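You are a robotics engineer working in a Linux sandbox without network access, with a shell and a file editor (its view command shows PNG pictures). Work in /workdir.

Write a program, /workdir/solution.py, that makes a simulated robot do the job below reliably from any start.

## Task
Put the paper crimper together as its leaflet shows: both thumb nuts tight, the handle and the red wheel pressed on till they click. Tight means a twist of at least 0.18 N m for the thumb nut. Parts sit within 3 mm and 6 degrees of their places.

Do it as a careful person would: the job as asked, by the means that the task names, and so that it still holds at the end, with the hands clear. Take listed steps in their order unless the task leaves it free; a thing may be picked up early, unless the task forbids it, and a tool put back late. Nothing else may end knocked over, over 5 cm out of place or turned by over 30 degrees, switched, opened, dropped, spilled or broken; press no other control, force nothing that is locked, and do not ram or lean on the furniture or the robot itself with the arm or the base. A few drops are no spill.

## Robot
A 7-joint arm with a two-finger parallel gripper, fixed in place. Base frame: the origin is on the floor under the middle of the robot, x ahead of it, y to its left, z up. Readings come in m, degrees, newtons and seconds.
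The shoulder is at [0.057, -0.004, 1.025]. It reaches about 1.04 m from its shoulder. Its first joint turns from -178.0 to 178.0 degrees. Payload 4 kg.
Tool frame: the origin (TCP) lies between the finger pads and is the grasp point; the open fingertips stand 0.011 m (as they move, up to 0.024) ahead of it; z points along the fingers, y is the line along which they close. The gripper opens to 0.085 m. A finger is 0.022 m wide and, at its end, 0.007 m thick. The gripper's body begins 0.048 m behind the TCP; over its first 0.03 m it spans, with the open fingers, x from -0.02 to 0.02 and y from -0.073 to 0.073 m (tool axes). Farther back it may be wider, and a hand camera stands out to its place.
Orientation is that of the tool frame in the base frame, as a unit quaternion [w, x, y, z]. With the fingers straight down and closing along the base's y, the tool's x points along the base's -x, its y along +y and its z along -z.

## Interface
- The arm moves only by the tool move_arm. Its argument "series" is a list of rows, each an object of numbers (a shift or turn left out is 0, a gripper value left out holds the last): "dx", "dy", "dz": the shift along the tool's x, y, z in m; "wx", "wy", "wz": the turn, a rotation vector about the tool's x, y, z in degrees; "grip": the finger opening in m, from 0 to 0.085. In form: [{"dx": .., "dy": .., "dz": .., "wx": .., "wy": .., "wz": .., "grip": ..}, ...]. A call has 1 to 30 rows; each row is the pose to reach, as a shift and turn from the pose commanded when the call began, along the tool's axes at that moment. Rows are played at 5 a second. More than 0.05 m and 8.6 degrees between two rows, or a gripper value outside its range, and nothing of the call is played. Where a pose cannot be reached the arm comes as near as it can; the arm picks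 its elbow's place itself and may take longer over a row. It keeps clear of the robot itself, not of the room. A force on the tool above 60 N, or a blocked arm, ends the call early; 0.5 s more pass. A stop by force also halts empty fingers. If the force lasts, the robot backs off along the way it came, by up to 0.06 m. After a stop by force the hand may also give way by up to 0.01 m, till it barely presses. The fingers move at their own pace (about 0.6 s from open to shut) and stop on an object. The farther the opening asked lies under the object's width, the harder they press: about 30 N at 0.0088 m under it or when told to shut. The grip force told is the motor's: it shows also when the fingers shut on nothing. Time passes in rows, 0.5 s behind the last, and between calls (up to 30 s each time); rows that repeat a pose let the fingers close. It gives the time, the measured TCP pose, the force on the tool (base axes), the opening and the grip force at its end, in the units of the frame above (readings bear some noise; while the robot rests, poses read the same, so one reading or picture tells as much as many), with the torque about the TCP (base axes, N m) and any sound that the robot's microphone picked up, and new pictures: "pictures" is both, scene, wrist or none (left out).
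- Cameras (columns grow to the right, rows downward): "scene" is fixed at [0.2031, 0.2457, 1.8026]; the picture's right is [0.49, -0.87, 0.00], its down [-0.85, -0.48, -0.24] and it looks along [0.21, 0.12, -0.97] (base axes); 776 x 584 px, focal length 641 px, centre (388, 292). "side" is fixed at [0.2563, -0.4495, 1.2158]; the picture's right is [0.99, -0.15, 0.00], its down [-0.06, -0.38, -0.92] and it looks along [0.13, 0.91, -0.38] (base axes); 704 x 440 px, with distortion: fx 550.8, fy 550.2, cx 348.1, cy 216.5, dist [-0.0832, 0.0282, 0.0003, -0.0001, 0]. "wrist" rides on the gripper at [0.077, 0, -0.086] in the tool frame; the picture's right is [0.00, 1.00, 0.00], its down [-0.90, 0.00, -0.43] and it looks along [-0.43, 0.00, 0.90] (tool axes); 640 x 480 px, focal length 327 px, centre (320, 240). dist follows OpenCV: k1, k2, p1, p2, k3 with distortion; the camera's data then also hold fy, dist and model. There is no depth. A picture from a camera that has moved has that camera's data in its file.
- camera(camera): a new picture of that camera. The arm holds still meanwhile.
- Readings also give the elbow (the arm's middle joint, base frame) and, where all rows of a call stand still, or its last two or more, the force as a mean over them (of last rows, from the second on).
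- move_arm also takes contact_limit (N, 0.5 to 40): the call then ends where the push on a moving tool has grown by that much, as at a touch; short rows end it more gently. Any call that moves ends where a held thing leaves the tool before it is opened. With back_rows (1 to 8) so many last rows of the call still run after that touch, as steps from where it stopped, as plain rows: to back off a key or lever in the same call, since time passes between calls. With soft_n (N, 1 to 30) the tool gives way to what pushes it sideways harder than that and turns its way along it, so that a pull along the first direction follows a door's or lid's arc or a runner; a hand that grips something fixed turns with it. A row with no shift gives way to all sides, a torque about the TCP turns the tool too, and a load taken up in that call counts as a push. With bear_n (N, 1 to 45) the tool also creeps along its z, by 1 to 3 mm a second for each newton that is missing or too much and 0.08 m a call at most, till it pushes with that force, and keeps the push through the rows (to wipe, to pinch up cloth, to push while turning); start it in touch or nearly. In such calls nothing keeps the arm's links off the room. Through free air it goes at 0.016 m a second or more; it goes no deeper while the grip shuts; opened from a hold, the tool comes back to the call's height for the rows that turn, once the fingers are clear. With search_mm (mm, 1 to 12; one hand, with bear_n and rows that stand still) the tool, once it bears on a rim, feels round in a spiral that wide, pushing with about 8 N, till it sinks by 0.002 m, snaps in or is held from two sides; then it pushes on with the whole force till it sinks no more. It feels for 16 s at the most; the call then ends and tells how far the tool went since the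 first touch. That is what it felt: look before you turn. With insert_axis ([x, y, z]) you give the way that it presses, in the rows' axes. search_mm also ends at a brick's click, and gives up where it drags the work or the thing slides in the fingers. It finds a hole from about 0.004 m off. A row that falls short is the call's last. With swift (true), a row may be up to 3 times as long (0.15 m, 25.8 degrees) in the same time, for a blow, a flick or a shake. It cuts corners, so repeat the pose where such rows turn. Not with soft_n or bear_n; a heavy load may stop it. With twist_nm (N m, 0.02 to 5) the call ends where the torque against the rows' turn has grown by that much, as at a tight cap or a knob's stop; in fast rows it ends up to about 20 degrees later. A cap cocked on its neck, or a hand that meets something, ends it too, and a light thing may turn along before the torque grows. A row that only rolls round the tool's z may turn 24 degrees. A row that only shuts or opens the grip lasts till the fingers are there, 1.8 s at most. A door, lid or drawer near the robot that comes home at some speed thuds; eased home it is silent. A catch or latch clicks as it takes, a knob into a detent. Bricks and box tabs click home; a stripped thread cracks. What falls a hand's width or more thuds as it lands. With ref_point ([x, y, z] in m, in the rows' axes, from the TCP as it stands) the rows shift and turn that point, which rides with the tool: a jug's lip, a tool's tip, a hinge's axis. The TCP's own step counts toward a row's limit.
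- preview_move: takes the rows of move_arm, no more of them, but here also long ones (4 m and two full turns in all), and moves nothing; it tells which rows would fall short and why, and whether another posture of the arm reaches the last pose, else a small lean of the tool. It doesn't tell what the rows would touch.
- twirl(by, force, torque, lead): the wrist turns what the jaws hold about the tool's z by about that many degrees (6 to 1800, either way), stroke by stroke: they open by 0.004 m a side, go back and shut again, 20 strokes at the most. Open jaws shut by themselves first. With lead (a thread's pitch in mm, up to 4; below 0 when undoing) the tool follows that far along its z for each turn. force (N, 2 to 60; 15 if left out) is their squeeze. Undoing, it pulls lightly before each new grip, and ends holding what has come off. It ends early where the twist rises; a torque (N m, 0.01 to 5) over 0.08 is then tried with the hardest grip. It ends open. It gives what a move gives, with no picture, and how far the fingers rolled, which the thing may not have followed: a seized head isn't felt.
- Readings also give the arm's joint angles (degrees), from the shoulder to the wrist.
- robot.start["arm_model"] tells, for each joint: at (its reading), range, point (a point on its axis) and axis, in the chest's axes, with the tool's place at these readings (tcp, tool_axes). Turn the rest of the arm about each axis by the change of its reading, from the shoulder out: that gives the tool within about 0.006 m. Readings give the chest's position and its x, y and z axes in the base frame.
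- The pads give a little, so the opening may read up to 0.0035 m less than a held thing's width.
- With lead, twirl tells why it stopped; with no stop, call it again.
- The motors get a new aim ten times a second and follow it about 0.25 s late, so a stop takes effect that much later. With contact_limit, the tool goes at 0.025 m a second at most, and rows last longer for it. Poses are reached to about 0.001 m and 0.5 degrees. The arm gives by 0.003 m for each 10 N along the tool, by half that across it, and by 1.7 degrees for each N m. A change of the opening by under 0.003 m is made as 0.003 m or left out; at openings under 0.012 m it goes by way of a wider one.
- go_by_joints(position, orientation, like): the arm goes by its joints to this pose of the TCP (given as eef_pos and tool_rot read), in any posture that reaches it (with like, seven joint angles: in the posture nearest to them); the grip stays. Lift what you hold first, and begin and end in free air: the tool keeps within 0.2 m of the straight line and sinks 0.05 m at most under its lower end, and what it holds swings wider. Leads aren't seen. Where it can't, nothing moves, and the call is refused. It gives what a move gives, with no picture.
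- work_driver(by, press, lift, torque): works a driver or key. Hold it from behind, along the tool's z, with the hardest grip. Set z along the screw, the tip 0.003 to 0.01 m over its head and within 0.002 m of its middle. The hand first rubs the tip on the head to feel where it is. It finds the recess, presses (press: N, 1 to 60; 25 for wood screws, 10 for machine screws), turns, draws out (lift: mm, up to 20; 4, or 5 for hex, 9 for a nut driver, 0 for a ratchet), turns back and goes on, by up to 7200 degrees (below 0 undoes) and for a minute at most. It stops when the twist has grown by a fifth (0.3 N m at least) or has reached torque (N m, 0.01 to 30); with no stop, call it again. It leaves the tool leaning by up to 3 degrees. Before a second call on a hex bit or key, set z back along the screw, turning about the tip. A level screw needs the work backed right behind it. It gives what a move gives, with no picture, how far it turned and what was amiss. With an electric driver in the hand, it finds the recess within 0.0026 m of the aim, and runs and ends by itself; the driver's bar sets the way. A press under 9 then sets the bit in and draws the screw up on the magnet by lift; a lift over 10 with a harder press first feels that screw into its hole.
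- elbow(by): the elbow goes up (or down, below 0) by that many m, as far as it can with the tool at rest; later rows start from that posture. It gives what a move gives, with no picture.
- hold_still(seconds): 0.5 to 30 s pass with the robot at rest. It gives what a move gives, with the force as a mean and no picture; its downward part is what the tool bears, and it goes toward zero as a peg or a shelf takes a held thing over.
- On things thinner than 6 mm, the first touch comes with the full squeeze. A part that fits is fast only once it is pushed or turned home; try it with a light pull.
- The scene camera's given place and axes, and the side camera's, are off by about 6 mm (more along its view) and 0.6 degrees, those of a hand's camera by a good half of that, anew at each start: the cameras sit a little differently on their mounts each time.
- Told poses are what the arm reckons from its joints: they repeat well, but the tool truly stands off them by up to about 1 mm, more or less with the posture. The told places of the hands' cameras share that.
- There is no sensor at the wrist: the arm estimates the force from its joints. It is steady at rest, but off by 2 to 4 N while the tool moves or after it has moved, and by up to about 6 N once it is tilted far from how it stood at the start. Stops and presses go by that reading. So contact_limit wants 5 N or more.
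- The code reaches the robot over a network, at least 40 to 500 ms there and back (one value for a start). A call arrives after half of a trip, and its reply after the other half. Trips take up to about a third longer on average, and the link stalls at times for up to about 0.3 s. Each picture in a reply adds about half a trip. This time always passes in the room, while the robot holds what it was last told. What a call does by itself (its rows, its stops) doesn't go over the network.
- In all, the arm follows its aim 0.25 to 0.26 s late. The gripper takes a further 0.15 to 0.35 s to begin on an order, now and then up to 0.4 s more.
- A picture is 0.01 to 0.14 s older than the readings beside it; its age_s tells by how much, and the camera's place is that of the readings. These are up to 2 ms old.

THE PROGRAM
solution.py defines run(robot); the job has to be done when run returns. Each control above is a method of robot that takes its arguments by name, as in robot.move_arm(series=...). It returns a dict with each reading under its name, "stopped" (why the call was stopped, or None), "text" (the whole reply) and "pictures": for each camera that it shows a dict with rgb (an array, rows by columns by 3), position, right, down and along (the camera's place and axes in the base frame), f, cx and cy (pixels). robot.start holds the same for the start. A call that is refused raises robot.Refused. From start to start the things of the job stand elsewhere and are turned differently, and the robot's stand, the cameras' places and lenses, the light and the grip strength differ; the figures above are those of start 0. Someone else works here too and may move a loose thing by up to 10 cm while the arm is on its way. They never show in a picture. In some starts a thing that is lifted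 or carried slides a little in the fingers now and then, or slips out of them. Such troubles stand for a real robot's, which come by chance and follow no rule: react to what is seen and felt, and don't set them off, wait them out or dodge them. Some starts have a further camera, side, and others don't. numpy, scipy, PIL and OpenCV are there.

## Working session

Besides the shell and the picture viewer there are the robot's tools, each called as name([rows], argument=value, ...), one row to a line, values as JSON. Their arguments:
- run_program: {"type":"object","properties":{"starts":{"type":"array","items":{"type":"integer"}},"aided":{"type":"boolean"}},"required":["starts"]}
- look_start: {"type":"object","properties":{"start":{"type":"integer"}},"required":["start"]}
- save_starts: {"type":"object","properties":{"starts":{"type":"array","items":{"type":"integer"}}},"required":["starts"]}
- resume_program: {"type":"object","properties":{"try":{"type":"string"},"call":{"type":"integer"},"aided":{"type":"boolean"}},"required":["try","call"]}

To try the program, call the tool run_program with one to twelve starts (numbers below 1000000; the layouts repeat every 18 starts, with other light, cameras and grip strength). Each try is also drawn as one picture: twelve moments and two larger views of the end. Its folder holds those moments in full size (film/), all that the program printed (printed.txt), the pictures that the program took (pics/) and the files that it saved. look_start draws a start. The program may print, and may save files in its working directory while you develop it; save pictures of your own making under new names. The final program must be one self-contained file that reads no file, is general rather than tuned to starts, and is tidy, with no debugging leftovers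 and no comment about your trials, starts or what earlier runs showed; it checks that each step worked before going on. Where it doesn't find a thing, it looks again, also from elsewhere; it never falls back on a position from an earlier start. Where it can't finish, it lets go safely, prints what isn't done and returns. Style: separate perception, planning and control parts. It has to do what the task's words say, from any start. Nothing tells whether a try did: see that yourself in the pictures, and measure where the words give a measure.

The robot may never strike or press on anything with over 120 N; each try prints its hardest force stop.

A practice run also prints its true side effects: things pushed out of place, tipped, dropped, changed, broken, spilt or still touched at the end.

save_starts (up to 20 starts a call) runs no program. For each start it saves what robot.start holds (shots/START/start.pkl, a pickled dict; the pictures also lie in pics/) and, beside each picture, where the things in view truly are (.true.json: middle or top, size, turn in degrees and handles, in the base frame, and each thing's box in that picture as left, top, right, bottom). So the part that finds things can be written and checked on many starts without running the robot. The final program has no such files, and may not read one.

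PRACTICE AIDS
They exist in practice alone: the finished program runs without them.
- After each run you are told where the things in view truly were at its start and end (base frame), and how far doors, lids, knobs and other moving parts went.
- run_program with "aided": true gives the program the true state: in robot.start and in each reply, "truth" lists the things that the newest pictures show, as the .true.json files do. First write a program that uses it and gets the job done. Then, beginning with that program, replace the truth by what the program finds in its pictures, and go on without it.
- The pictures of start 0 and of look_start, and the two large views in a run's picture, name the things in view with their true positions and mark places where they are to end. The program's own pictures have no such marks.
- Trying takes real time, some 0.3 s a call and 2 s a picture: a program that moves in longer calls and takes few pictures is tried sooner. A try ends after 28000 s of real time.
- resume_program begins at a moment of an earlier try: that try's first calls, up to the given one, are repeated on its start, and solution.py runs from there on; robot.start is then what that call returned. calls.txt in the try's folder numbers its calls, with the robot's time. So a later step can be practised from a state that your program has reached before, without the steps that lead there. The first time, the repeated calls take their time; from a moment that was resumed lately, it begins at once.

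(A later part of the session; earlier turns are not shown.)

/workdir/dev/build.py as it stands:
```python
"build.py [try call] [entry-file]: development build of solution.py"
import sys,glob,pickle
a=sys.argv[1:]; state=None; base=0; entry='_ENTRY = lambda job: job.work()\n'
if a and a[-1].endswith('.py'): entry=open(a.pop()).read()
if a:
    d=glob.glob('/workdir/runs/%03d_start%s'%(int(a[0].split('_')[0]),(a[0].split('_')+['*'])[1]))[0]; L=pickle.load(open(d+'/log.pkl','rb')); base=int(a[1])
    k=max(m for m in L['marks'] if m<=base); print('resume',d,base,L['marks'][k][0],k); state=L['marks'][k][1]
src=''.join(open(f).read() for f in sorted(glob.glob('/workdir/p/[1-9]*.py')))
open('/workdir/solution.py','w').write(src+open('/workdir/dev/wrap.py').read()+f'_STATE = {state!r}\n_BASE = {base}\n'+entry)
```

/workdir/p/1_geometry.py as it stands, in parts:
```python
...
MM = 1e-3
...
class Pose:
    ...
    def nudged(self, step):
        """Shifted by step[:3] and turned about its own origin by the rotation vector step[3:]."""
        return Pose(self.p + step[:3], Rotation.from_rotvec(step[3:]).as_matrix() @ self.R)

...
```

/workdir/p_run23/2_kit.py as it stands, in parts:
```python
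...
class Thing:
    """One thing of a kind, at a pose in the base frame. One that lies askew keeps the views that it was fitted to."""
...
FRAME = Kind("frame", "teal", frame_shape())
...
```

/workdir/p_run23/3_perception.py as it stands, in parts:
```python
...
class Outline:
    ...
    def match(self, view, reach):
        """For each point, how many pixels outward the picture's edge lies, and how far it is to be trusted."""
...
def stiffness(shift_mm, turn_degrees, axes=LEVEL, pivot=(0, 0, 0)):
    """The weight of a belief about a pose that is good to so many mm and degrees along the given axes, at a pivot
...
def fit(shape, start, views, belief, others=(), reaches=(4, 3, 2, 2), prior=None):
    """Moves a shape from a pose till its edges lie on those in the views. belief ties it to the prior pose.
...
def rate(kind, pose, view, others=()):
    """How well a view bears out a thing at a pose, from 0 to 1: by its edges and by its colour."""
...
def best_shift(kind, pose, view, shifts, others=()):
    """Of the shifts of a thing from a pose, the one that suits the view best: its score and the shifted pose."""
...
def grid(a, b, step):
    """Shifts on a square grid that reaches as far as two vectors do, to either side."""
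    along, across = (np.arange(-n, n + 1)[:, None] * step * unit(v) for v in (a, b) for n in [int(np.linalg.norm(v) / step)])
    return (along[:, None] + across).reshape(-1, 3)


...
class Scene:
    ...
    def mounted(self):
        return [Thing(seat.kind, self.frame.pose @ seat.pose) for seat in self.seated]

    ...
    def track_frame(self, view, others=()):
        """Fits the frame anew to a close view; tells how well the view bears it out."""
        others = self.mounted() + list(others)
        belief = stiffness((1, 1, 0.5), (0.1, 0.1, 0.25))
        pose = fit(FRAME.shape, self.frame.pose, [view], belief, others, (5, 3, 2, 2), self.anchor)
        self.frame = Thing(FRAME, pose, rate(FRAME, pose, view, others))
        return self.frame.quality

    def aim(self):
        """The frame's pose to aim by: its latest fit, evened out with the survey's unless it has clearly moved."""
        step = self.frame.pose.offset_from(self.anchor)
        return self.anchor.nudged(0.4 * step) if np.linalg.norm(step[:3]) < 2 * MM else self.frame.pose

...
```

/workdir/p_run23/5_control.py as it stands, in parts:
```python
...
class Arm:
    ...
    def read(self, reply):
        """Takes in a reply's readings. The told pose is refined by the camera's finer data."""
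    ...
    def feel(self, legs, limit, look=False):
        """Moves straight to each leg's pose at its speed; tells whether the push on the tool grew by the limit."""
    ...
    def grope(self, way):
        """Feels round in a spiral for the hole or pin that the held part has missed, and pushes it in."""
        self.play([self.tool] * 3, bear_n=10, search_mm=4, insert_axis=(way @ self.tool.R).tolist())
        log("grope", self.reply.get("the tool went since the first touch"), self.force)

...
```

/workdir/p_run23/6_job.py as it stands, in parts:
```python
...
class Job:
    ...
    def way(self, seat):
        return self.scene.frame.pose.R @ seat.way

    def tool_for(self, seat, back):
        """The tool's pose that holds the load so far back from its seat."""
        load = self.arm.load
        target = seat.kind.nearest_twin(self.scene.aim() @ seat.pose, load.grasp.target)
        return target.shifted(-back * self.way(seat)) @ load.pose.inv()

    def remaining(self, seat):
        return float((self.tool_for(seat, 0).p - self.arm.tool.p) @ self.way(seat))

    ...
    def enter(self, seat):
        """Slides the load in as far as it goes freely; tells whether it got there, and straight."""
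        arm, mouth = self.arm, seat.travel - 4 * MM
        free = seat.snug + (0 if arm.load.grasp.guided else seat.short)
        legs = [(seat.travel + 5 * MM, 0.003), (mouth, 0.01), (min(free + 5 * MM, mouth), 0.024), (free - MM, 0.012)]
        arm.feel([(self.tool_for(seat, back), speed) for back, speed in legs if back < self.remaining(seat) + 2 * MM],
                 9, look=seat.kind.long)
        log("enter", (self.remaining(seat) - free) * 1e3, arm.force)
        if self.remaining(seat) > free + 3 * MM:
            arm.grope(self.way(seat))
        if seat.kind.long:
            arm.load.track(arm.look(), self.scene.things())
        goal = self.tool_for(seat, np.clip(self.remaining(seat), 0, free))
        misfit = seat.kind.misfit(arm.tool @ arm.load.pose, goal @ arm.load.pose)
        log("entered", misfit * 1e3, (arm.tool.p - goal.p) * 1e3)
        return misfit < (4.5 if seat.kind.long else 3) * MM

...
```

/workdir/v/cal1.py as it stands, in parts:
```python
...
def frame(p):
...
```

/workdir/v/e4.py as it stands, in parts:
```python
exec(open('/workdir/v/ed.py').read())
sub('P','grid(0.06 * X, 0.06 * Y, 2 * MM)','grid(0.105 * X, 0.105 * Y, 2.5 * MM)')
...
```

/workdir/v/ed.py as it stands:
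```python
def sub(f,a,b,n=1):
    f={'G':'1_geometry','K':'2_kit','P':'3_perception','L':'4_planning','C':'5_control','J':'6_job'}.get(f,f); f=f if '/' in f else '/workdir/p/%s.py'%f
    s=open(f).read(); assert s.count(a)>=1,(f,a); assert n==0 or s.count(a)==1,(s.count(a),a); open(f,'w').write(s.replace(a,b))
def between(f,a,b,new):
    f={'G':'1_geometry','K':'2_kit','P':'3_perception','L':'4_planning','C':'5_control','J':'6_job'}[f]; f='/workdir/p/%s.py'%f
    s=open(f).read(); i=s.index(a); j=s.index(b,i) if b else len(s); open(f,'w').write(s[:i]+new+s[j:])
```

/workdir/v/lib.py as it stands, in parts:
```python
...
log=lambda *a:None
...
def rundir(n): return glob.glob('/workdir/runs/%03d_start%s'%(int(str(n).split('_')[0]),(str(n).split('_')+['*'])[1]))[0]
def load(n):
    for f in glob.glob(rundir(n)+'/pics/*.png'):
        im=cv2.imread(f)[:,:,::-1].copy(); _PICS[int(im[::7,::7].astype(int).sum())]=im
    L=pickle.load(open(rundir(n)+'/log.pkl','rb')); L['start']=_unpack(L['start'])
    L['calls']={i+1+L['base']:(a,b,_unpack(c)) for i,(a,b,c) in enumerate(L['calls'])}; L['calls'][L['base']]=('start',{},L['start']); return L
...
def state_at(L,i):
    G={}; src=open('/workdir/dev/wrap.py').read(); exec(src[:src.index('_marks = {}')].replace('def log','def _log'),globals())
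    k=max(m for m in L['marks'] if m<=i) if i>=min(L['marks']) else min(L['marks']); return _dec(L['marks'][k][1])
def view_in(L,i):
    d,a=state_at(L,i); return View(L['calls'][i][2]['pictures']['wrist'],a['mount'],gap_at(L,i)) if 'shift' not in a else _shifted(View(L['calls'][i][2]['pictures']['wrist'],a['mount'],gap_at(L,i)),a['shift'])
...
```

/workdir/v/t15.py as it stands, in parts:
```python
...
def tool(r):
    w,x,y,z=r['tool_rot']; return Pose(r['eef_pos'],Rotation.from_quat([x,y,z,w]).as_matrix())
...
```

View /workdir/v/a.png

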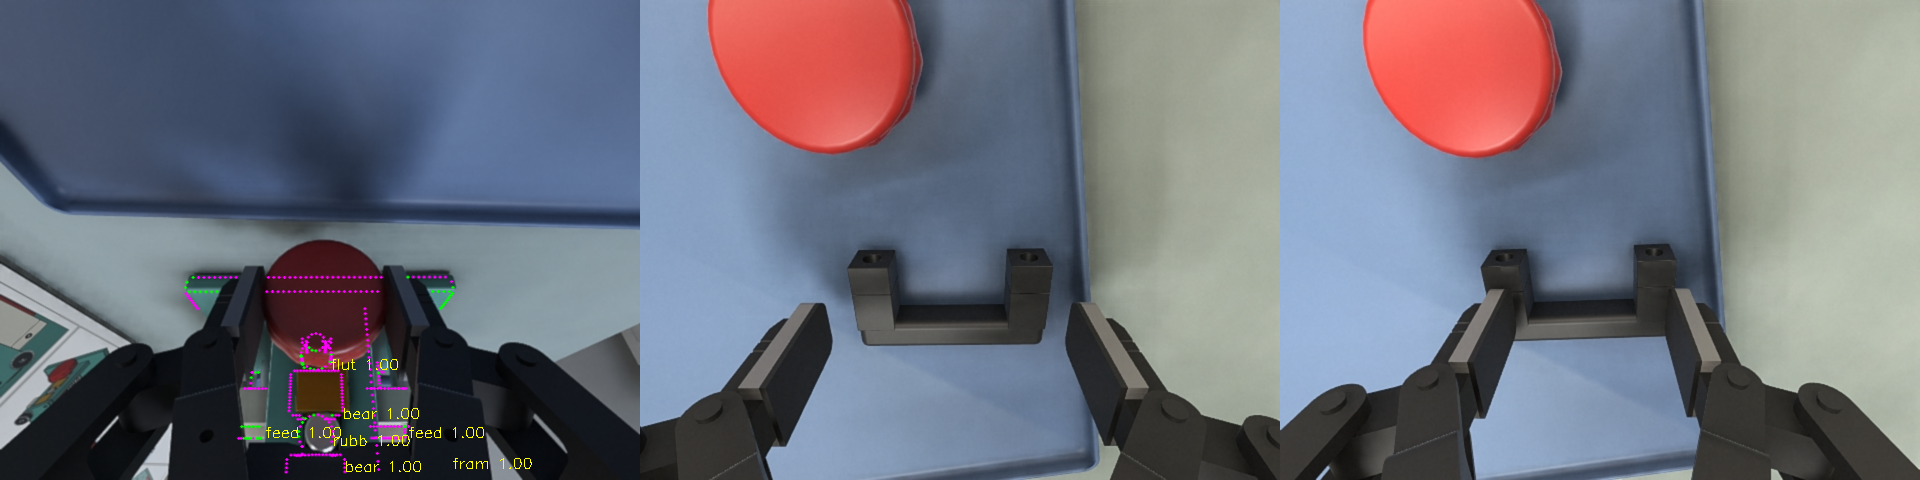

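```bash
cd /workdir; for f in runs/023*/log.txt; do awk -v f=${f:14:3} '/=====/{s=$3" "$4" "$5} $2=="enter"{e=$0} $2=="grope"{print f, s, "|", e, "|", $0}' $f; done | sed 's/  */ /g' | cut -c1-170; cat > v/t41.py <<'EOF'
exec(open('/workdir/v/lib.py').read())
import re
for s in sys.argv[1:]:
    L=load(s)
    for l in open(rundir(s)+'/log.txt'):
        m=re.match(r'\[(\d+)\] align \[(.*?)\] (\S+) (\S+)',l)
        if not m or float(m[4])>.62: continue
        i=int(m[1]); d,a=state_at(L,i); sc=d['scene']; v=view_in(L,i); ld=a['load']
        o=sc.mounted()+[Thing(ld.kind,v.tool@ld.pose)]; b=stiffness((1,1,.5),(.1,.1,.25))
        st=best_shift(FRAME,sc.anchor,v,grid(*(.006*v.camera.R.T[:2]),.7*MM),o)[1]
        out=[]
        for start in (sc.frame.pose,st):
            p=fit(FRAME.shape,start,[v],b,o,(5,3,2,2),sc.anchor); out+=[(p.p-sc.anchor.p)*1e3,round(rate(FRAME,p,v,o),2)]
        print(s,i,ld.kind.name,m[4],*out,(st.p-sc.anchor.p)*1e3)
EOF
OMP_NUM_THREADS=1 python3 v/t41.py 23_{312..323}
```

```text
312 bridge plate held | [108] enter 21.3752 [-0.5 -0.1 3.2] | [109] grope [-0.0032, 0.0006, -0.0211] [-0.4 0.5 2.4]
312 carrying handle held | [156] enter 5.0237 [-1.2 -0.5 2. ] | [157] grope [-0.0032, -0.0022, -0.0066] [ 0.9 -0.8 6.8]
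312 carrying handle held | [161] enter 6.2941 [0.2 0.1 2.9] | [162] grope [-0.0006, -0.0015, -0.0063] [-1. -0.6 6.7]
313 fluted roller held | [14] enter 6.2263 [-0.7 -0.8 -3.9] | [15] grope [0.0006, -0.0001, -0.0006] [ 6.9 -10.2 6.1]
313 lower left bearing | [44] enter 47.7718 [ 0.3 0. -0.1] | [45] grope [0.0001, -0.0011, 0.0001] [-1.9 0.9 1.7]
313 lower right bearing | [55] enter 53.1549 [-1.9 0.1 0.7] | [56] grope [0.0025, 0.0009, -0.0574] [-0.4 -0.1 2.7]
313 lower right bearing | [60] enter 53.6161 [-1. -1. -0.4] | [61] grope [0.0028, 0.0015, -0.0574] [-0.4 0.3 1.3]
314 fluted roller held | [14] enter 8.1464 [ 1.2 0.9 -5.9] | [15] grope [0.0006, -0.0004, -0.0003] [ 1.2 -3.7 7.8]
317 fluted roller held | [17] enter 8.7168 [-1.5 -2.2 -2.1] | [18] grope [-0.0009, -0.0001, -0.0078] [-1.2 0.3 -1.2]
317 rubber roller held | [67] enter 5.2865 [-3.4 -0.7 -0.1] | [68] grope [0.0002, -0.0005, -0.0051] [-1.2 -2.4 5.5]
317 bridge plate held | [97] enter 21.4111 [-0.3 -2.3 1.8] | [98] grope [-0.0023, 0.0016, -0.0211] [-4.5 0.4 1.2]
318 fluted roller held | [16] enter 7.2532 [-2.4 1. -0.3] | [17] grope [0.0011, -0.0022, -0.0067] [ 0.7 1.7 -4.6]
318 lower left bearing | [67] enter 49.6452 [-0.4 0.4 -2.2] | [68] grope [-0.0005, 0.0002, -0.0539] [ 1.3 0.8 -1.1]
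319 carrying handle held | [132] enter 3.9227 [-0.6 -1. -0.5] | [133] grope [-0.0002, -0.0008, -0.0005] [0.3 0.8 6.1]
320 fluted roller held | [15] enter 3.8752 [-2.8 -1.5 4.1] | [16] grope [0.0001, -0.0003, -0.0015] [-1.5 -0.7 -0.3]
321 carrying handle held | [132] enter 5.4165 [ 0.8 -1.2 0.6] | [133] grope [0.0002, 0.0001, -0.006] [-1. -0.5 1. ]
23_312 106 bridge plate 0.0 [-0.08  0.32 -0.59] 0.0 [-0.09  0.35 -0.59] 0.0 [0. 0. 0.]
23_312 107 bridge plate 0.0 [-0.28  0.44 -0.77] 0.0 [-0.28  0.44 -0.77] 0.0 [0. 0. 0.]
23_312 154 carrying handle 0.0 [-1.79  0.57 -0.  ] 0.0 [0.48 1.08 0.  ] 0.0 [0. 0. 0.]
23_312 155 carrying handle 0.0 [-1.73  0.69 -0.04] 0.0 [0.38 1.09 0.  ] 0.0 [0. 0. 0.]
23_312 159 carrying handle 0.0 [-1.92  0.87 -0.86] 0.0 [0.45 1.32 0.  ] 0.0 [0. 0. 0.]
23_312 160 carrying handle 0.0 [-1.52  1.03 -0.9 ] 0.0 [0.71 1.49 0.15] 0.0 [0. 0. 0.]
23_313 121 bridge plate 0.0 [ 0.38 -1.3   0.1 ] 0.0 [ 0.38 -1.3   0.1 ] 0.0 [0. 0. 0.]
23_313 122 bridge plate 0.0 [-0.68  0.45 -0.84] 0.0 [-0.68  0.45 -0.84] 0.0 [0. 0. 0.]
23_313 123 bridge plate 0.0 [-0.46 -0.23 -0.83] 0.0 [-0.46 -0.23 -0.83] 0.0 [0. 0. 0.]
23_313 124 bridge plate 0.0 [-0.65  0.56 -0.82] 0.0 [-0.64  0.56 -0.82] 0.0 [0. 0. 0.]
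23_314 119 bridge plate 0.0 [-0.35  0.75 -0.37] 0.0 [ 0.9  -0.18 -0.31] 0.0 [0. 0. 0.]
23_314 120 bridge plate 0.0 [-0.51  0.75 -0.39] 0.0 [ 0.61 -0.21 -0.33] 0.0 [0. 0. 0.]
23_314 199 carrying handle 0.0 [-0.73 -0.34  0.54] 0.0 [-0.73 -0.34  0.54] 0.0 [0. 0. 0.]
23_315 86 bridge plate 0.0 [-0.36  0.33 -0.5 ] 0.0 [-0.36  0.33 -0.5 ] 0.0 [0. 0. 0.]
23_315 87 bridge plate 0.0 [-0.15  0.44 -0.59] 0.0 [-0.14  0.46 -0.58] 0.0 [0. 0. 0.]
23_316 87 bridge plate 0.0 [ 0.36  0.23 -0.41] 0.0 [ 0.85  0.3  -0.4 ] 0.0 [0. 0. 0.]
23_316 88 bridge plate 0.0 [ 0.17  0.06 -0.48] 0.0 [ 0.15  0.02 -0.49] 0.0 [0. 0. 0.]
23_317 65 rubber roller 0.5364 [-0.43  0.65 -0.75] 0.54 [-1.83  1.74 -0.2 ] 0.61 [-1.92  1.95 -0.57]
23_317 66 rubber roller 0.5184 [-0.18  0.88 -0.01] 0.55 [-1.77  1.55  0.1 ] 0.61 [-1.45  1.46 -0.41]
23_317 95 bridge plate 0.0 [-0.47  0.83 -0.63] 0.0 [-0.46  0.84 -0.63] 0.0 [0. 0. 0.]
23_317 96 bridge plate 0.0 [-0.33  0.76 -0.66] 0.0 [-0.33  0.76 -0.66] 0.0 [0. 0. 0.]
23_317 177 turning wheel 0.3096 [ 0.9  -2.19 -0.73] 0.7 [ 0.69 -2.15 -0.69] 0.75 [-0.43 -1.55 -1.15]
23_317 229 turning wheel 0.4843 [-0.76 -0.16  0.26] 0.48 [-1.81  0.29  1.13] 0.76 [-1.93  0.54  0.93]
23_318 20 fluted roller 0.3074 [-0.18  0.27 -0.03] 0.31 [-0.96 -1.22 -0.02] 0.36 [-1.4  -1.56 -0.02]
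23_318 85 rubber roller 0.5638 [ 0.05 -0.04 -0.16] 0.7 [ 0.01  0.02 -0.23] 0.7 [0. 0. 0.]
23_318 111 bridge plate 0.0 [-0.63  1.02 -0.35] 0.0 [-0.63  1.02 -0.35] 0.0 [0. 0. 0.]
23_318 112 bridge plate 0.0 [-0.12  0.25 -0.39] 0.0 [-0.    1.27 -0.35] 0.0 [0. 0. 0.]
23_318 181 turning wheel 0.6085 [ 0.93 -0.67  0.54] 0.64 [-0.15 -0.47  0.54] 0.7 [-0.39  0.15  0.56]
23_319 86 bridge plate 0.0 [ 0.89 -0.14 -0.48] 0.0 [-0.36  0.76 -0.53] 0.0 [0. 0. 0.]
23_319 87 bridge plate 0.0 [ 0.57 -0.06 -0.45] 0.0 [ 0.57 -0.06 -0.45] 0.0 [0. 0. 0.]
23_319 96 thumb nut 0.6166 [ 0.31  0.31 -0.25] 0.58 [ 0.31  0.35 -0.29] 0.59 [ 0.62  1.09 -0.62]
23_320 88 bridge plate 0.0 [ 0.76  0.09 -0.26] 0.0 [ 0.76  0.09 -0.26] 0.0 [0. 0. 0.]
23_320 89 bridge plate 0.0 [-0.58  0.8  -0.5 ] 0.0 [ 0.52  0.   -0.46] 0.0 [0. 0. 0.]
23_321 86 bridge plate 0.0 [ 0.04  0.28 -0.32] 0.0 [ 0.05  0.29 -0.32] 0.0 [0. 0. 0.]
23_321 87 bridge plate 0.0 [ 0.88 -0.6  -0.33] 0.0 [ 0.97  0.46 -0.31] 0.0 [0. 0. 0.]
23_322 103 bridge plate 0.0 [ 0.77 -0.28 -0.35] 0.0 [-0.46  0.58 -0.41] 0.0 [0. 0. 0.]
23_322 104 bridge plate 0.0 [ 0.65 -0.14 -0.43] 0.0 [ 0.65 -0.14 -0.43] 0.0 [0. 0. 0.]
23_323 137 bridge plate 0.0 [ 0.48 -0.39 -0.29] 0.0 [-0.43  0.46 -0.33] 0.0 [0. 0. 0.]
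23_323 138 bridge plate 0.0 [ 0.58 -0.37 -0.33] 0.0 [ 0.58 -0.37 -0.32] 0.0 [0. 0. 0.]
```

```bash
cd /workdir; cat > /tmp/e.py <<'EOF'
exec(open('/workdir/v/ed.py').read())
sub('P','''        pose = fit(FRAME.shape, self.frame.pose, [view], belief, others, (5, 3, 2, 2), self.anchor)
        self.frame = Thing(FRAME, pose, rate(FRAME, pose, view, others))
        return self.frame.quality
''','''        _, shifted = best_shift(FRAME, self.anchor, view, grid(*(0.006 * view.camera.R.T[:2]), 0.7 * MM), others)
        poses = [fit(FRAME.shape, start, [view], belief, others, (5, 3, 2, 2), self.anchor) for start in (self.frame.pose, shifted)]
        near, far = (Thing(FRAME, pose, rate(FRAME, pose, view, others)) for pose in poses)
        self.frame = far if far.quality > near.quality + 0.1 else near
        return self.frame.quality
''')
sub('P','''        return self.anchor.nudged(0.4 * step) if np.linalg.norm(step[:3]) < 2 * MM else self.frame.pose''',
'''        moved = np.linalg.norm(step[:3]) > 2 * MM and self.frame.quality > 0
        return self.frame.pose if moved else self.anchor.nudged(0.4 * step)''')
sub('J','''        if self.remaining(seat) > free + 3 * MM:
            arm.grope(self.way(seat))
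''','''        if self.remaining(seat) > max(free + 3 * MM, seat.travel - 0.016):
            arm.grope(self.way(seat))
        elif self.remaining(seat) > free + 3 * MM:
            arm.feel([(self.tool_for(seat, free - MM), 0.012)], 14)
            log("pushed", (self.remaining(seat) - free) * 1e3, arm.force)
''')
sub('J','''        return misfit < (4.5 if seat.kind.long else 3) * MM''','''        return misfit < 4.5 * MM and (seat.kind.long or self.remaining(seat) < free + 3 * MM)''')
sub('J','''        """Slides the load in as far as it goes freely; tells whether it got there, and straight."""''','''        """Slides the load in as far as it goes freely, feeling for the opening where it is stopped near the mouth.
        Tells whether it got there, and straight."""''')
EOF
python3 /tmp/e.py; python3 dev/build.py; rm -rf p_run24; cp -r p p_run24
```

```text
(no output)
```

run_program(starts=[324,325,326,327,328,329,330,331,332,333,334,335], aided=true)

```text
start 324: the program ran to its end; ended at 947 s after 182 calls; force stops 0; side effects: none; picture: runs/024_start324/film.png
truly, at the start (base frame, m): fluted roller middle [0.203, 0.676, 0.762], turned -156.0 degrees; rubber roller middle [0.249, 0.729, 0.762], turned -150.0 degrees; bridge plate middle [0.188, 0.588, 0.76], turned -46.0 degrees; feed table middle [0.618, 0.383, 0.753], turned -47.0 degrees; bearing block middle [0.489, 0.264, 0.754], turned -146.0 degrees; bearing block middle [0.399, 0.325, 0.75], turned 156.0 degrees; feed table middle [0.569, 0.311, 0.753], turned -45.0 degrees; bearing block middle [0.554, 0.249, 0.754], turned 141.0 degrees; bearing block middle [0.479, 0.214, 0.754], turned 128.0 degrees; thumb nut middle [0.537, 0.17, 0.752], turned -45.0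 degrees; thumb nut middle [0.565, 0.105, 0.752], turned -174.0 degrees; carrying handle middle [0.615, 0.191, 0.762], turned -45.0 degrees; turning wheel middle [0.675, 0.241, 0.757], turned -25.0 degrees; crimper frame middle [0.41, 0.495, 0.804], turned -45.0 degrees; roller tray middle [0.184, 0.659, 0.751], turned -49.0 degrees
truly, at the end (base frame, m): fluted roller middle [0.416, 0.488, 0.782], turned 45.0 degrees; rubber roller middle [0.411, 0.495, 0.818], turned -135.0 degrees; bridge plate middle [0.41, 0.495, 0.856], turned -45.0 degrees; feed table middle [0.377, 0.462, 0.803], turned -45.0 degrees; bearing block middle [0.463, 0.442, 0.8], turned -45.0 degrees; bearing block middle [0.462, 0.442, 0.836], turned -45.0 degrees; feed table middle [0.443, 0.528, 0.803], turned -45.0 degrees; bearing block middle [0.357, 0.547, 0.836], turned 135.0 degrees; bearing block middle [0.357, 0.547, 0.8], turned 135.0 degrees; thumb nut middle [0.345, 0.534, 0.863], turned -28.0 degrees; thumb nut middle [0.475, 0.455, 0.863], turned 155.0 degrees; carrying handle middle [0.41, 0.495, 0.873], turned -45.0 degrees; turning wheel middle [0.479, 0.426, 0.782], turned 45.0 degrees; crimper frame middle [0.41, 0.495, 0.804], turned -45.0 degrees; crimper leaflet middle [0.544, 0.707, 0.873], turned -50.0 degrees; roller tray middle [0.184, 0.659, 0.751], turned -49.0 degrees
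lower right bearing block: the bearing block left the fingers
The crimper is put together.

start 325: the program ran to its end; ended at 1011 s after 201 calls; force stops 0; side effects: none; picture: runs/024_start325/film.png
truly, at the start (base frame, m): fluted roller middle [0.162, 0.658, 0.762], turned -114.0 degrees; rubber roller middle [0.195, 0.72, 0.762], turned -107.0 degrees; bridge plate middle [0.106, 0.581, 0.76], turned -36.0 degrees; feed table middle [0.588, 0.331, 0.753], turned -45.0 degrees; bearing block middle [0.356, 0.326, 0.75], turned 143.0 degrees; bearing block middle [0.391, 0.277, 0.75], turned 57.0 degrees; feed table middle [0.533, 0.276, 0.753], turned -45.0 degrees; bearing block middle [0.517, 0.211, 0.754], turned 180.0 degrees; bearing block middle [0.451, 0.175, 0.754], turned -45.0 degrees; thumb nut middle [0.496, 0.164, 0.752], turned -155.0 degrees; thumb nut middle [0.524, 0.086, 0.752], turned -127.0 degrees; carrying handle middle [0.588, 0.136, 0.751], turned 21.0 degrees; turning wheel middle [0.636, 0.221, 0.757], turned 116.0 degrees; crimper frame middle [0.375, 0.46, 0.804], turned -45.0 degrees; fittings tray middle [0.559, 0.219, 0.746], turned -45.0 degrees; crimper leaflet middle [0.536, 0.651, 0.873], turned -40.0 degrees
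truly, at the end (base frame, m): fluted roller middle [0.382, 0.452, 0.782], turned -135.0 degrees; rubber roller middle [0.375, 0.459, 0.818], turned -135.0 degrees; bridge plate middle [0.376, 0.459, 0.856], turned -45.0 degrees; feed table middle [0.342, 0.426, 0.803], turned -45.0 degrees; bearing block middle [0.427, 0.407, 0.836], turned 135.0 degrees; bearing block middle [0.427, 0.407, 0.8], turned 135.0 degrees; feed table middle [0.408, 0.492, 0.803], turned -45.0 degrees; bearing block middle [0.322, 0.512, 0.8], turned 135.0 degrees; bearing block middle [0.323, 0.512, 0.836], turned -45.0 degrees; thumb nut middle [0.31, 0.499, 0.863], turned 20.0 degrees; thumb nut middle [0.44, 0.42, 0.863], turned -153.0 degrees; carrying handle middle [0.375, 0.459, 0.873], turned -45.0 degrees; turning wheel middle [0.445, 0.39, 0.782], turned -135.0 degrees; crimper frame middle [0.375, 0.459, 0.804], turned -45.0 degrees; crimper leaflet middle [0.536, 0.651, 0.873], turned -40.0 degrees; roller tray middle [0.147, 0.637, 0.751], turned -36.0 degrees
front feed table: it isn't between the fingers
left thumb nut: the nut isn't between the fingers
The crimper is put together.

start 326: the program ran to its end; ended at 929 s after 182 calls; force stops 0; side effects: none; picture: runs/024_start326/film.png
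truly, at the start (base frame, m): fluted roller middle [0.251, 0.647, 0.762], turned -122.0 degrees; rubber roller middle [0.293, 0.704, 0.762], turned -113.0 degrees; bridge plate middle [0.166, 0.556, 0.76], turned 102.0 degrees; feed table middle [0.659, 0.331, 0.753], turned -45.0 degrees; bearing block middle [0.529, 0.273, 0.754], turned -18.0 degrees; bearing block middle [0.458, 0.223, 0.754], turned -55.0 degrees; feed table middle [0.604, 0.276, 0.753], turned -45.0 degrees; bearing block middle [0.6, 0.192, 0.754], turned 146.0 degrees; bearing block middle [0.586, 0.087, 0.754], turned 171.0 degrees; thumb nut middle [0.573, 0.134, 0.752], turned -45.0 degrees; thumb nut middle [0.644, 0.103, 0.752], turned -166.0 degrees; carrying handle middle [0.651, 0.156, 0.762], turned -45.0 degrees; turning wheel middle [0.703, 0.212, 0.757], turned -39.0 degrees; crimper frame middle [0.445, 0.46, 0.804], turned -45.0 degrees; roller tray middle [0.233, 0.629, 0.751], turned -45.0 degrees; crimper leaflet middle [0.594, 0.651, 0.873], turned -47.0 degrees
truly, at the end (base frame, m): fluted roller middle [0.453, 0.452, 0.782], turned -135.0 degrees; rubber roller middle [0.445, 0.46, 0.818], turned -135.0 degrees; bridge plate middle [0.446, 0.46, 0.856], turned 135.0 degrees; feed table middle [0.412, 0.427, 0.803], turned -45.0 degrees; bearing block middle [0.393, 0.512, 0.8], turned -45.0 degrees; bearing block middle [0.497, 0.407, 0.8], turned -45.0 degrees; feed table middle [0.479, 0.493, 0.803], turned -45.0 degrees; bearing block middle [0.497, 0.408, 0.836], turned -45.0 degrees; bearing block middle [0.393, 0.512, 0.836], turned 135.0 degrees; thumb nut middle [0.38, 0.499, 0.863], turned -30.0 degrees; thumb nut middle [0.51, 0.42, 0.863], turned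 178.0 degrees; carrying handle middle [0.446, 0.46, 0.873], turned -45.0 degrees; turning wheel middle [0.516, 0.39, 0.782], turned -135.0 degrees; crimper frame middle [0.445, 0.46, 0.804], turned -45.0 degrees; crimper leaflet middle [0.594, 0.651, 0.873], turned -47.0 degrees; roller tray middle [0.233, 0.629, 0.751], turned -45.0 degrees
bridge plate: the bridge plate left the fingers
The crimper is put together.

start 327: the program ran to its end; ended at 860 s after 160 calls; force stops 0; side effects: none; picture: runs/024_start327/film.png
truly, at the start (base frame, m): fluted roller middle [0.46, 0.255, 0.762], turned -166.0 degrees; rubber roller middle [0.53, 0.267, 0.762], turned -159.0 degrees; bridge plate middle [0.365, 0.252, 0.76], turned -88.0 degrees; feed table middle [0.55, -0.232, 0.753], turned -90.0 degrees; bearing block middle [0.4, -0.19, 0.754], turned -90.0 degrees; bearing block middle [0.358, -0.19, 0.754], turned -94.0 degrees; feed table middle [0.472, -0.232, 0.753], turned -90.0 degrees; bearing block middle [0.421, -0.288, 0.754], turned 78.0 degrees; bearing block middle [0.343, -0.245, 0.754], turned -90.0 degrees; thumb nut middle [0.35, -0.31, 0.752], turned -90.0 degrees; thumb nut middle [0.295, -0.14, 0.748], turned -127.0 degrees; carrying handle middle [0.373, -0.363, 0.751], turned 28.0 degrees; turning wheel middle [0.51, -0.365, 0.757], turned -90.0 degrees; crimper frame middle [0.49, 0.01, 0.804], turned -90.0 degrees; roller tray middle [0.435, 0.254, 0.751], turned -88.0 degrees; crimper leaflet middle [0.713, 0.001, 0.873], turned -89.0 degrees
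truly, at the end (base frame, m): fluted roller middle [0.49, 0.001, 0.782], turned 180.0 degrees; rubber roller middle [0.49, 0.011, 0.818], turned 0.0 degrees; bridge plate middle [0.49, 0.01, 0.856], turned -90.0 degrees; feed table middle [0.443, 0.011, 0.803], turned 90.0 degrees; bearing block middle [0.49, 0.084, 0.8], turned -90.0 degrees; bearing block middle [0.49, -0.063, 0.836], turned -90.0 degrees; feed table middle [0.537, 0.01, 0.803], turned -90.0 degrees; bearing block middle [0.49, -0.063, 0.8], turned 90.0 degrees; bearing block middle [0.49, 0.084, 0.836], turned -90.0 degrees; thumb nut middle [0.472, 0.084, 0.863], turned -66.0 degrees; thumb nut middle [0.508, -0.064, 0.863], turned -140.0 degrees; carrying handle middle [0.49, 0.01, 0.873], turned 90.0 degrees; turning wheel middle [0.49, -0.088, 0.782], turned 180.0 degrees; crimper frame middle [0.49, 0.01, 0.804], turned -90.0 degrees; crimper leaflet middle [0.713, 0.001, 0.873], turned -89.0 degrees; roller tray middle [0.435, 0.254, 0.751], turned -88.0 degrees
The crimper is put together.

start 328: the program ran to its end; ended at 803 s after 160 calls; force stops 0; side effects: none; picture: runs/024_start328/film.png
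truly, at the start (base frame, m): fluted roller middle [0.216, 0.682, 0.762], turned -141.0 degrees; rubber roller middle [0.258, 0.739, 0.762], turned -131.0 degrees; bridge plate middle [0.149, 0.576, 0.76], turned -78.0 degrees; feed table middle [0.628, 0.362, 0.753], turned -45.0 degrees; bearing block middle [0.514, 0.284, 0.754], turned 122.0 degrees; bearing block middle [0.452, 0.344, 0.75], turned -43.0 degrees; feed table middle [0.574, 0.307, 0.753], turned -45.0 degrees; bearing block middle [0.56, 0.244, 0.754], turned -4.0 degrees; bearing block middle [0.511, 0.204, 0.754], turned -137.0 degrees; thumb nut middle [0.543, 0.165, 0.752], turned -45.0 degrees; thumb nut middle [0.652, 0.154, 0.752], turned -162.0 degrees; carrying handle middle [0.604, 0.215, 0.751], turned 56.0 degrees; turning wheel middle [0.695, 0.24, 0.757], turned -45.0 degrees; roller tray middle [0.198, 0.665, 0.751], turned -45.0 degrees; crimper frame middle [0.41, 0.495, 0.804], turned -45.0 degrees
truly, at the end (base frame, m): fluted roller middle [0.417, 0.488, 0.782], turned 45.0 degrees; rubber roller middle [0.41, 0.495, 0.818], turned -135.0 degrees; bridge plate middle [0.411, 0.495, 0.856], turned -45.0 degrees; feed table middle [0.377, 0.461, 0.803], turned -45.0 degrees; bearing block middle [0.358, 0.547, 0.8], turned 134.0 degrees; bearing block middle [0.462, 0.443, 0.836], turned -45.0 degrees; feed table middle [0.443, 0.528, 0.803], turned -45.0 degrees; bearing block middle [0.462, 0.443, 0.8], turned -45.0 degrees; bearing block middle [0.358, 0.548, 0.836], turned -45.0 degrees; thumb nut middle [0.345, 0.535, 0.863], turned -35.0 degrees; thumb nut middle [0.475, 0.455, 0.863], turned -115.0 degrees; carrying handle middle [0.411, 0.495, 0.873], turned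 135.0 degrees; turning wheel middle [0.48, 0.425, 0.782], turned -135.0 degrees; crimper frame middle [0.41, 0.495, 0.804], turned -45.0 degrees; crimper leaflet middle [0.579, 0.665, 0.873], turned -42.0 degrees; roller tray middle [0.197, 0.664, 0.751], turned -45.0 degrees
The crimper is put together.

start 329: the program ran to its end; ended at 858 s after 150 calls; force stops 0; side effects: none; picture: runs/024_start329/film.png
truly, at the start (base frame, m): fluted roller middle [0.482, 0.353, 0.762], turned -165.0 degrees; rubber roller middle [0.553, 0.358, 0.762], turned -159.0 degrees; bridge plate middle [0.399, 0.376, 0.76], turned -77.0 degrees; feed table middle [0.548, -0.133, 0.753], turned -88.0 degrees; bearing block middle [0.34, -0.011, 0.75], turned -69.0 degrees; bearing block middle [0.412, -0.129, 0.754], turned -115.0 degrees; feed table middle [0.47, -0.135, 0.753], turned -88.0 degrees; bearing block middle [0.414, -0.188, 0.754], turned -77.0 degrees; bearing block middle [0.327, -0.173, 0.754], turned 89.0 degrees; thumb nut middle [0.35, -0.217, 0.752], turned -88.0 degrees; thumb nut middle [0.34, -0.272, 0.752], turned -170.0 degrees; carrying handle middle [0.421, -0.255, 0.762], turned -88.0 degrees; turning wheel middle [0.475, -0.266, 0.757], turned -54.0 degrees; fittings tray middle [0.449, -0.194, 0.746], turned -88.0 degrees; crimper frame middle [0.49, 0.11, 0.804], turned -90.0 degrees; crimper leaflet middle [0.737, 0.107, 0.873], turned -92.0 degrees
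truly, at the end (base frame, m): fluted roller middle [0.49, 0.1, 0.782], turned -180.0 degrees; rubber roller middle [0.49, 0.111, 0.818], turned 0.0 degrees; bridge plate middle [0.49, 0.11, 0.856], turned -90.0 degrees; feed table middle [0.443, 0.111, 0.803], turned 91.0 degrees; bearing block middle [0.49, 0.036, 0.836], turned -90.0 degrees; bearing block middle [0.49, 0.184, 0.8], turned -91.0 degrees; feed table middle [0.537, 0.11, 0.803], turned -90.0 degrees; bearing block middle [0.49, 0.184, 0.836], turned -90.0 degrees; bearing block middle [0.49, 0.036, 0.8], turned 90.0 degrees; thumb nut middle [0.508, 0.036, 0.863], turned -78.0 degrees; thumb nut middle [0.472, 0.184, 0.863], turned -147.0 degrees; carrying handle middle [0.49, 0.11, 0.873], turned -90.0 degrees; turning wheel middle [0.49, 0.012, 0.782], turned 0.0 degrees; crimper frame middle [0.49, 0.11, 0.804], turned -90.0 degrees; crimper leaflet middle [0.737, 0.107, 0.873], turned -92.0 degrees; roller tray middle [0.458, 0.355, 0.751], turned -94.0 degrees
The crimper is put together.

start 330: the program ran to its end; ended at 918 s after 183 calls; force stops 0; side effects: none; picture: runs/024_start330/film.png
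truly, at the start (base frame, m): fluted roller middle [0.071, 0.658, 0.762], turned -131.0 degrees; rubber roller middle [0.121, 0.708, 0.762], turned -124.0 degrees; bridge plate middle [-0.005, 0.601, 0.76], turned -53.0 degrees; feed table middle [0.471, 0.349, 0.753], turned -42.0 degrees; bearing block middle [0.297, 0.326, 0.75], turned 52.0 degrees; bearing block middle [0.251, 0.349, 0.75], turned -112.0 degrees; feed table middle [0.419, 0.29, 0.753], turned -42.0 degrees; bearing block middle [0.381, 0.228, 0.754], turned -42.0 degrees; bearing block middle [0.332, 0.182, 0.754], turned 150.0 degrees; thumb nut middle [0.376, 0.171, 0.752], turned 139.0 degrees; thumb nut middle [0.448, 0.07, 0.752], turned 126.0 degrees; carrying handle middle [0.491, 0.149, 0.751], turned 29.0 degrees; turning wheel middle [0.544, 0.23, 0.757], turned -42.0 degrees; crimper frame middle [0.269, 0.495, 0.804], turned -45.0 degrees
truly, at the end (base frame, m): fluted roller middle [0.275, 0.488, 0.782], turned -135.0 degrees; rubber roller middle [0.269, 0.495, 0.818], turned -135.0 degrees; bridge plate middle [0.269, 0.494, 0.856], turned -45.0 degrees; feed table middle [0.235, 0.461, 0.803], turned -45.0 degrees; bearing block middle [0.216, 0.547, 0.8], turned -45.0 degrees; bearing block middle [0.321, 0.443, 0.8], turned 135.0 degrees; feed table middle [0.302, 0.528, 0.803], turned -45.0 degrees; bearing block middle [0.321, 0.443, 0.836], turned -45.0 degrees; bearing block middle [0.216, 0.547, 0.836], turned 135.0 degrees; thumb nut middle [0.204, 0.534, 0.863], turned 151.0 degrees; thumb nut middle [0.334, 0.455, 0.863], turned 107.0 degrees; carrying handle middle [0.269, 0.494, 0.873], turned -45.0 degrees; turning wheel middle [0.338, 0.426, 0.782], turned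 45.0 degrees; crimper frame middle [0.269, 0.495, 0.804], turned -45.0 degrees; crimper leaflet middle [0.38, 0.703, 0.873], turned -44.0 degrees; roller tray middle [0.051, 0.643, 0.751], turned -53.0 degrees
lower right bearing block: it isn't between the fingers
The crimper is put together.

start 331: the program ran to its end; ended at 902 s after 173 calls; force stops 0; side effects: none; picture: runs/024_start331/film.png
truly, at the start (base frame, m): fluted roller middle [0.142, 0.716, 0.762], turned -118.0 degrees; rubber roller middle [0.179, 0.776, 0.762], turned -111.0 degrees; bridge plate middle [0.081, 0.643, 0.76], turned -40.0 degrees; feed table middle [0.591, 0.398, 0.753], turned -48.0 degrees; bearing block middle [0.466, 0.292, 0.754], turned 136.0 degrees; bearing block middle [0.353, 0.39, 0.75], turned 27.0 degrees; feed table middle [0.534, 0.346, 0.753], turned -48.0 degrees; bearing block middle [0.514, 0.27, 0.754], turned 41.0 degrees; bearing block middle [0.384, 0.292, 0.754], turned 141.0 degrees; thumb nut middle [0.482, 0.179, 0.752], turned -164.0 degrees; thumb nut middle [0.54, 0.157, 0.752], turned -48.0 degrees; carrying handle middle [0.597, 0.206, 0.751], turned -59.0 degrees; turning wheel middle [0.651, 0.273, 0.757], turned -48.0 degrees; fittings tray middle [0.556, 0.288, 0.746], turned -48.0 degrees
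truly, at the end (base frame, m): fluted roller middle [0.382, 0.524, 0.782], turned 45.0 degrees; rubber roller middle [0.375, 0.53, 0.818], turned -135.0 degrees; bridge plate middle [0.375, 0.53, 0.856], turned -45.0 degrees; feed table middle [0.342, 0.498, 0.803], turned -45.0 degrees; bearing block middle [0.322, 0.583, 0.836], turned 135.0 degrees; bearing block middle [0.322, 0.583, 0.8], turned -45.0 degrees; feed table middle [0.409, 0.564, 0.803], turned -45.0 degrees; bearing block middle [0.427, 0.478, 0.8], turned 135.0 degrees; bearing block middle [0.427, 0.478, 0.836], turned 135.0 degrees; thumb nut middle [0.44, 0.491, 0.863], turned -177.0 degrees; thumb nut middle [0.31, 0.57, 0.863], turned -36.0 degrees; carrying handle middle [0.375, 0.53, 0.873], turned -45.0 degrees; turning wheel middle [0.444, 0.461, 0.782], turned 45.0 degrees; crimper frame middle [0.375, 0.53, 0.804], turned -45.0 degrees; crimper leaflet middle [0.505, 0.726, 0.873], turned -46.0 degrees; fittings tray middle [0.556, 0.288, 0.746], turned -48.0 degrees
The crimper is put together.

start 332: the program ran to its end; ended at 1043 s after 197 calls; force stops 0; side effects: none; picture: runs/024_start332/film.png
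truly, at the start (base frame, m): fluted roller middle [0.098, 0.699, 0.762], turned -126.0 degrees; rubber roller middle [0.144, 0.753, 0.762], turned -119.0 degrees; bridge plate middle [0.027, 0.635, 0.76], turned -48.0 degrees; feed table middle [0.517, 0.392, 0.753], turned -42.0 degrees; bearing block middle [0.364, 0.274, 0.754], turned 33.0 degrees; bearing block middle [0.29, 0.382, 0.75], turned 140.0 degrees; feed table middle [0.453, 0.345, 0.753], turned -19.0 degrees; bearing block middle [0.426, 0.272, 0.754], turned -42.0 degrees; bearing block middle [0.388, 0.23, 0.754], turned -42.0 degrees; thumb nut middle [0.589, 0.21, 0.752], turned -153.0 degrees; thumb nut middle [0.44, 0.163, 0.752], turned 3.0 degrees; carrying handle middle [0.507, 0.183, 0.751], turned -43.0 degrees; turning wheel middle [0.553, 0.271, 0.757], turned -66.0 degrees; crimper frame middle [0.304, 0.53, 0.804], turned -45.0 degrees; roller tray middle [0.08, 0.682, 0.751], turned -48.0 degrees
truly, at the end (base frame, m): fluted roller middle [0.311, 0.523, 0.782], turned 45.0 degrees; rubber roller middle [0.304, 0.53, 0.818], turned -135.0 degrees; bridge plate middle [0.305, 0.53, 0.856], turned -45.0 degrees; feed table middle [0.271, 0.497, 0.803], turned -45.0 degrees; bearing block middle [0.252, 0.582, 0.8], turned -45.0 degrees; bearing block middle [0.356, 0.478, 0.836], turned 135.0 degrees; feed table middle [0.338, 0.564, 0.803], turned -45.0 degrees; bearing block middle [0.356, 0.478, 0.8], turned -45.0 degrees; bearing block middle [0.252, 0.583, 0.836], turned -45.0 degrees; thumb nut middle [0.369, 0.491, 0.863], turned -76.0 degrees; thumb nut middle [0.239, 0.57, 0.863], turned 1.0 degrees; carrying handle middle [0.305, 0.53, 0.873], turned 135.0 degrees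; turning wheel middle [0.374, 0.461, 0.782], turned 45.0 degrees; crimper frame middle [0.304, 0.53, 0.804], turned -45.0 degrees; crimper leaflet middle [0.447, 0.725, 0.873], turned -49.0 degrees; roller tray middle [0.08, 0.682, 0.751], turned -48.0 degrees
upper left bearing block: the bearing block left the fingers
upper right bearing block: the bearing block left the fingers
The crimper is put together.

start 333: the program ran to its end; ended at 939 s after 175 calls; force stops 0; side effects: none; picture: runs/024_start333/film.png
truly, at the start (base frame, m): fluted roller middle [0.261, 0.682, 0.762], turned -107.0 degrees; rubber roller middle [0.286, 0.748, 0.762], turned -100.0 degrees; bridge plate middle [0.215, 0.598, 0.76], turned -29.0 degrees; feed table middle [0.694, 0.366, 0.753], turned -45.0 degrees; bearing block middle [0.476, 0.312, 0.75], turned -22.0 degrees; bearing block middle [0.518, 0.25, 0.754], turned -45.0 degrees; feed table middle [0.639, 0.311, 0.753], turned -45.0 degrees; bearing block middle [0.629, 0.241, 0.754], turned 63.0 degrees; bearing block middle [0.557, 0.211, 0.754], turned -45.0 degrees; thumb nut middle [0.608, 0.17, 0.752], turned -45.0 degrees; thumb nut middle [0.665, 0.097, 0.752], turned 124.0 degrees; carrying handle middle [0.683, 0.165, 0.751], turned -17.0 degrees; turning wheel middle [0.728, 0.214, 0.757], turned -39.0 degrees; crimper frame middle [0.481, 0.495, 0.804], turned -45.0 degrees; roller tray middle [0.249, 0.66, 0.751], turned -29.0 degrees
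truly, at the end (base frame, m): fluted roller middle [0.487, 0.488, 0.782], turned 45.0 degrees; rubber roller middle [0.481, 0.495, 0.818], turned -135.0 degrees; bridge plate middle [0.482, 0.495, 0.856], turned -45.0 degrees; feed table middle [0.448, 0.462, 0.803], turned -45.0 degrees; bearing block middle [0.533, 0.443, 0.836], turned 135.0 degrees; bearing block middle [0.428, 0.547, 0.8], turned -45.0 degrees; feed table middle [0.514, 0.528, 0.803], turned -45.0 degrees; bearing block middle [0.428, 0.547, 0.836], turned 135.0 degrees; bearing block middle [0.534, 0.442, 0.8], turned -45.0 degrees; thumb nut middle [0.416, 0.534, 0.863], turned -33.0 degrees; thumb nut middle [0.546, 0.455, 0.863], turned -168.0 degrees; carrying handle middle [0.482, 0.495, 0.873], turned 135.0 degrees; turning wheel middle [0.55, 0.426, 0.782], turned -135.0 degrees; crimper frame middle [0.481, 0.495, 0.804], turned -45.0 degrees; crimper leaflet middle [0.589, 0.746, 0.873], turned -50.0 degrees; roller tray middle [0.249, 0.66, 0.751], turned -29.0 degrees
upper right bearing block: it can't be gripped
The crimper is put together.

start 334: the program ran to its end; ended at 821 s after 162 calls; force stops 0; side effects: none; picture: runs/024_start334/film.png
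truly, at the start (base frame, m): fluted roller middle [0.179, 0.631, 0.762], turned -172.0 degrees; rubber roller middle [0.229, 0.682, 0.762], turned -167.0 degrees; bridge plate middle [0.15, 0.515, 0.76], turned -27.0 degrees; feed table middle [0.589, 0.332, 0.753], turned -50.0 degrees; bearing block middle [0.448, 0.267, 0.754], turned -50.0 degrees; bearing block middle [0.332, 0.28, 0.75], turned 99.0 degrees; feed table middle [0.53, 0.282, 0.753], turned -50.0 degrees; bearing block middle [0.495, 0.238, 0.754], turned -28.0 degrees; bearing block middle [0.46, 0.202, 0.754], turned 5.0 degrees; thumb nut middle [0.487, 0.144, 0.752], turned -50.0 degrees; thumb nut middle [0.558, 0.071, 0.752], turned -14.0 degrees; carrying handle middle [0.545, 0.174, 0.751], turned -137.0 degrees; turning wheel middle [0.645, 0.205, 0.757], turned -50.0 degrees; roller tray middle [0.16, 0.616, 0.751], turned -53.0 degrees; crimper frame middle [0.375, 0.46, 0.804], turned -45.0 degrees
truly, at the end (base frame, m): fluted roller middle [0.382, 0.452, 0.782], turned -135.0 degrees; rubber roller middle [0.374, 0.46, 0.818], turned -135.0 degrees; bridge plate middle [0.376, 0.46, 0.856], turned -45.0 degrees; feed table middle [0.342, 0.426, 0.803], turned -45.0 degrees; bearing block middle [0.322, 0.512, 0.8], turned -45.0 degrees; bearing block middle [0.427, 0.407, 0.8], turned 135.0 degrees; feed table middle [0.408, 0.493, 0.803], turned -45.0 degrees; bearing block middle [0.322, 0.512, 0.836], turned -45.0 degrees; bearing block middle [0.427, 0.408, 0.836], turned -45.0 degrees; thumb nut middle [0.31, 0.499, 0.863], turned -36.0 degrees; thumb nut middle [0.44, 0.42, 0.863], turned 58.0 degrees; carrying handle middle [0.376, 0.46, 0.873], turned -45.0 degrees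; turning wheel middle [0.445, 0.39, 0.782], turned -135.0 degrees; crimper frame middle [0.375, 0.46, 0.804], turned -45.0 degrees; crimper leaflet middle [0.538, 0.632, 0.873], turned -48.0 degrees; roller tray middle [0.16, 0.616, 0.751], turned -53.0 degrees
The crimper is put together.

start 335: the program ran to its end; ended at 879 s after 170 calls; force stops 0; side effects: none; picture: runs/024_start335/film.png
truly, at the start (base frame, m): fluted roller middle [0.283, 0.677, 0.762], turned -135.0 degrees; rubber roller middle [0.336, 0.723, 0.762], turned -128.0 degrees; bridge plate middle [0.203, 0.625, 0.76], turned -57.0 degrees; feed table middle [0.689, 0.365, 0.753], turned -48.0 degrees; bearing block middle [0.52, 0.28, 0.754], turned 67.0 degrees; bearing block middle [0.473, 0.334, 0.75], turned 110.0 degrees; feed table middle [0.631, 0.313, 0.753], turned -48.0 degrees; bearing block middle [0.587, 0.255, 0.754], turned -48.0 degrees; bearing block middle [0.529, 0.213, 0.754], turned -82.0 degrees; thumb nut middle [0.584, 0.145, 0.752], turned 53.0 degrees; thumb nut middle [0.659, 0.094, 0.752], turned -53.0 degrees; carrying handle middle [0.668, 0.202, 0.751], turned 55.0 degrees; turning wheel middle [0.749, 0.24, 0.757], turned -48.0 degrees
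truly, at the end (base frame, m): fluted roller middle [0.487, 0.488, 0.782], turned 45.0 degrees; rubber roller middle [0.48, 0.496, 0.818], turned -135.0 degrees; bridge plate middle [0.481, 0.494, 0.856], turned -45.0 degrees; feed table middle [0.448, 0.462, 0.803], turned -45.0 degrees; bearing block middle [0.428, 0.547, 0.8], turned 135.0 degrees; bearing block middle [0.428, 0.547, 0.836], turned 135.0 degrees; feed table middle [0.514, 0.528, 0.803], turned -45.0 degrees; bearing block middle [0.533, 0.443, 0.8], turned -45.0 degrees; bearing block middle [0.533, 0.442, 0.836], turned -45.0 degrees; thumb nut middle [0.416, 0.534, 0.863], turned 35.0 degrees; thumb nut middle [0.546, 0.455, 0.863], turned -48.0 degrees; carrying handle middle [0.481, 0.494, 0.873], turned 135.0 degrees; turning wheel middle [0.55, 0.426, 0.782], turned -135.0 degrees; crimper frame middle [0.481, 0.495, 0.804], turned -45.0 degrees; crimper leaflet middle [0.614, 0.72, 0.873], turned -43.0 degrees; roller tray middle [0.262, 0.663, 0.751], turned -57.0 degrees
The crimper is put together.
```

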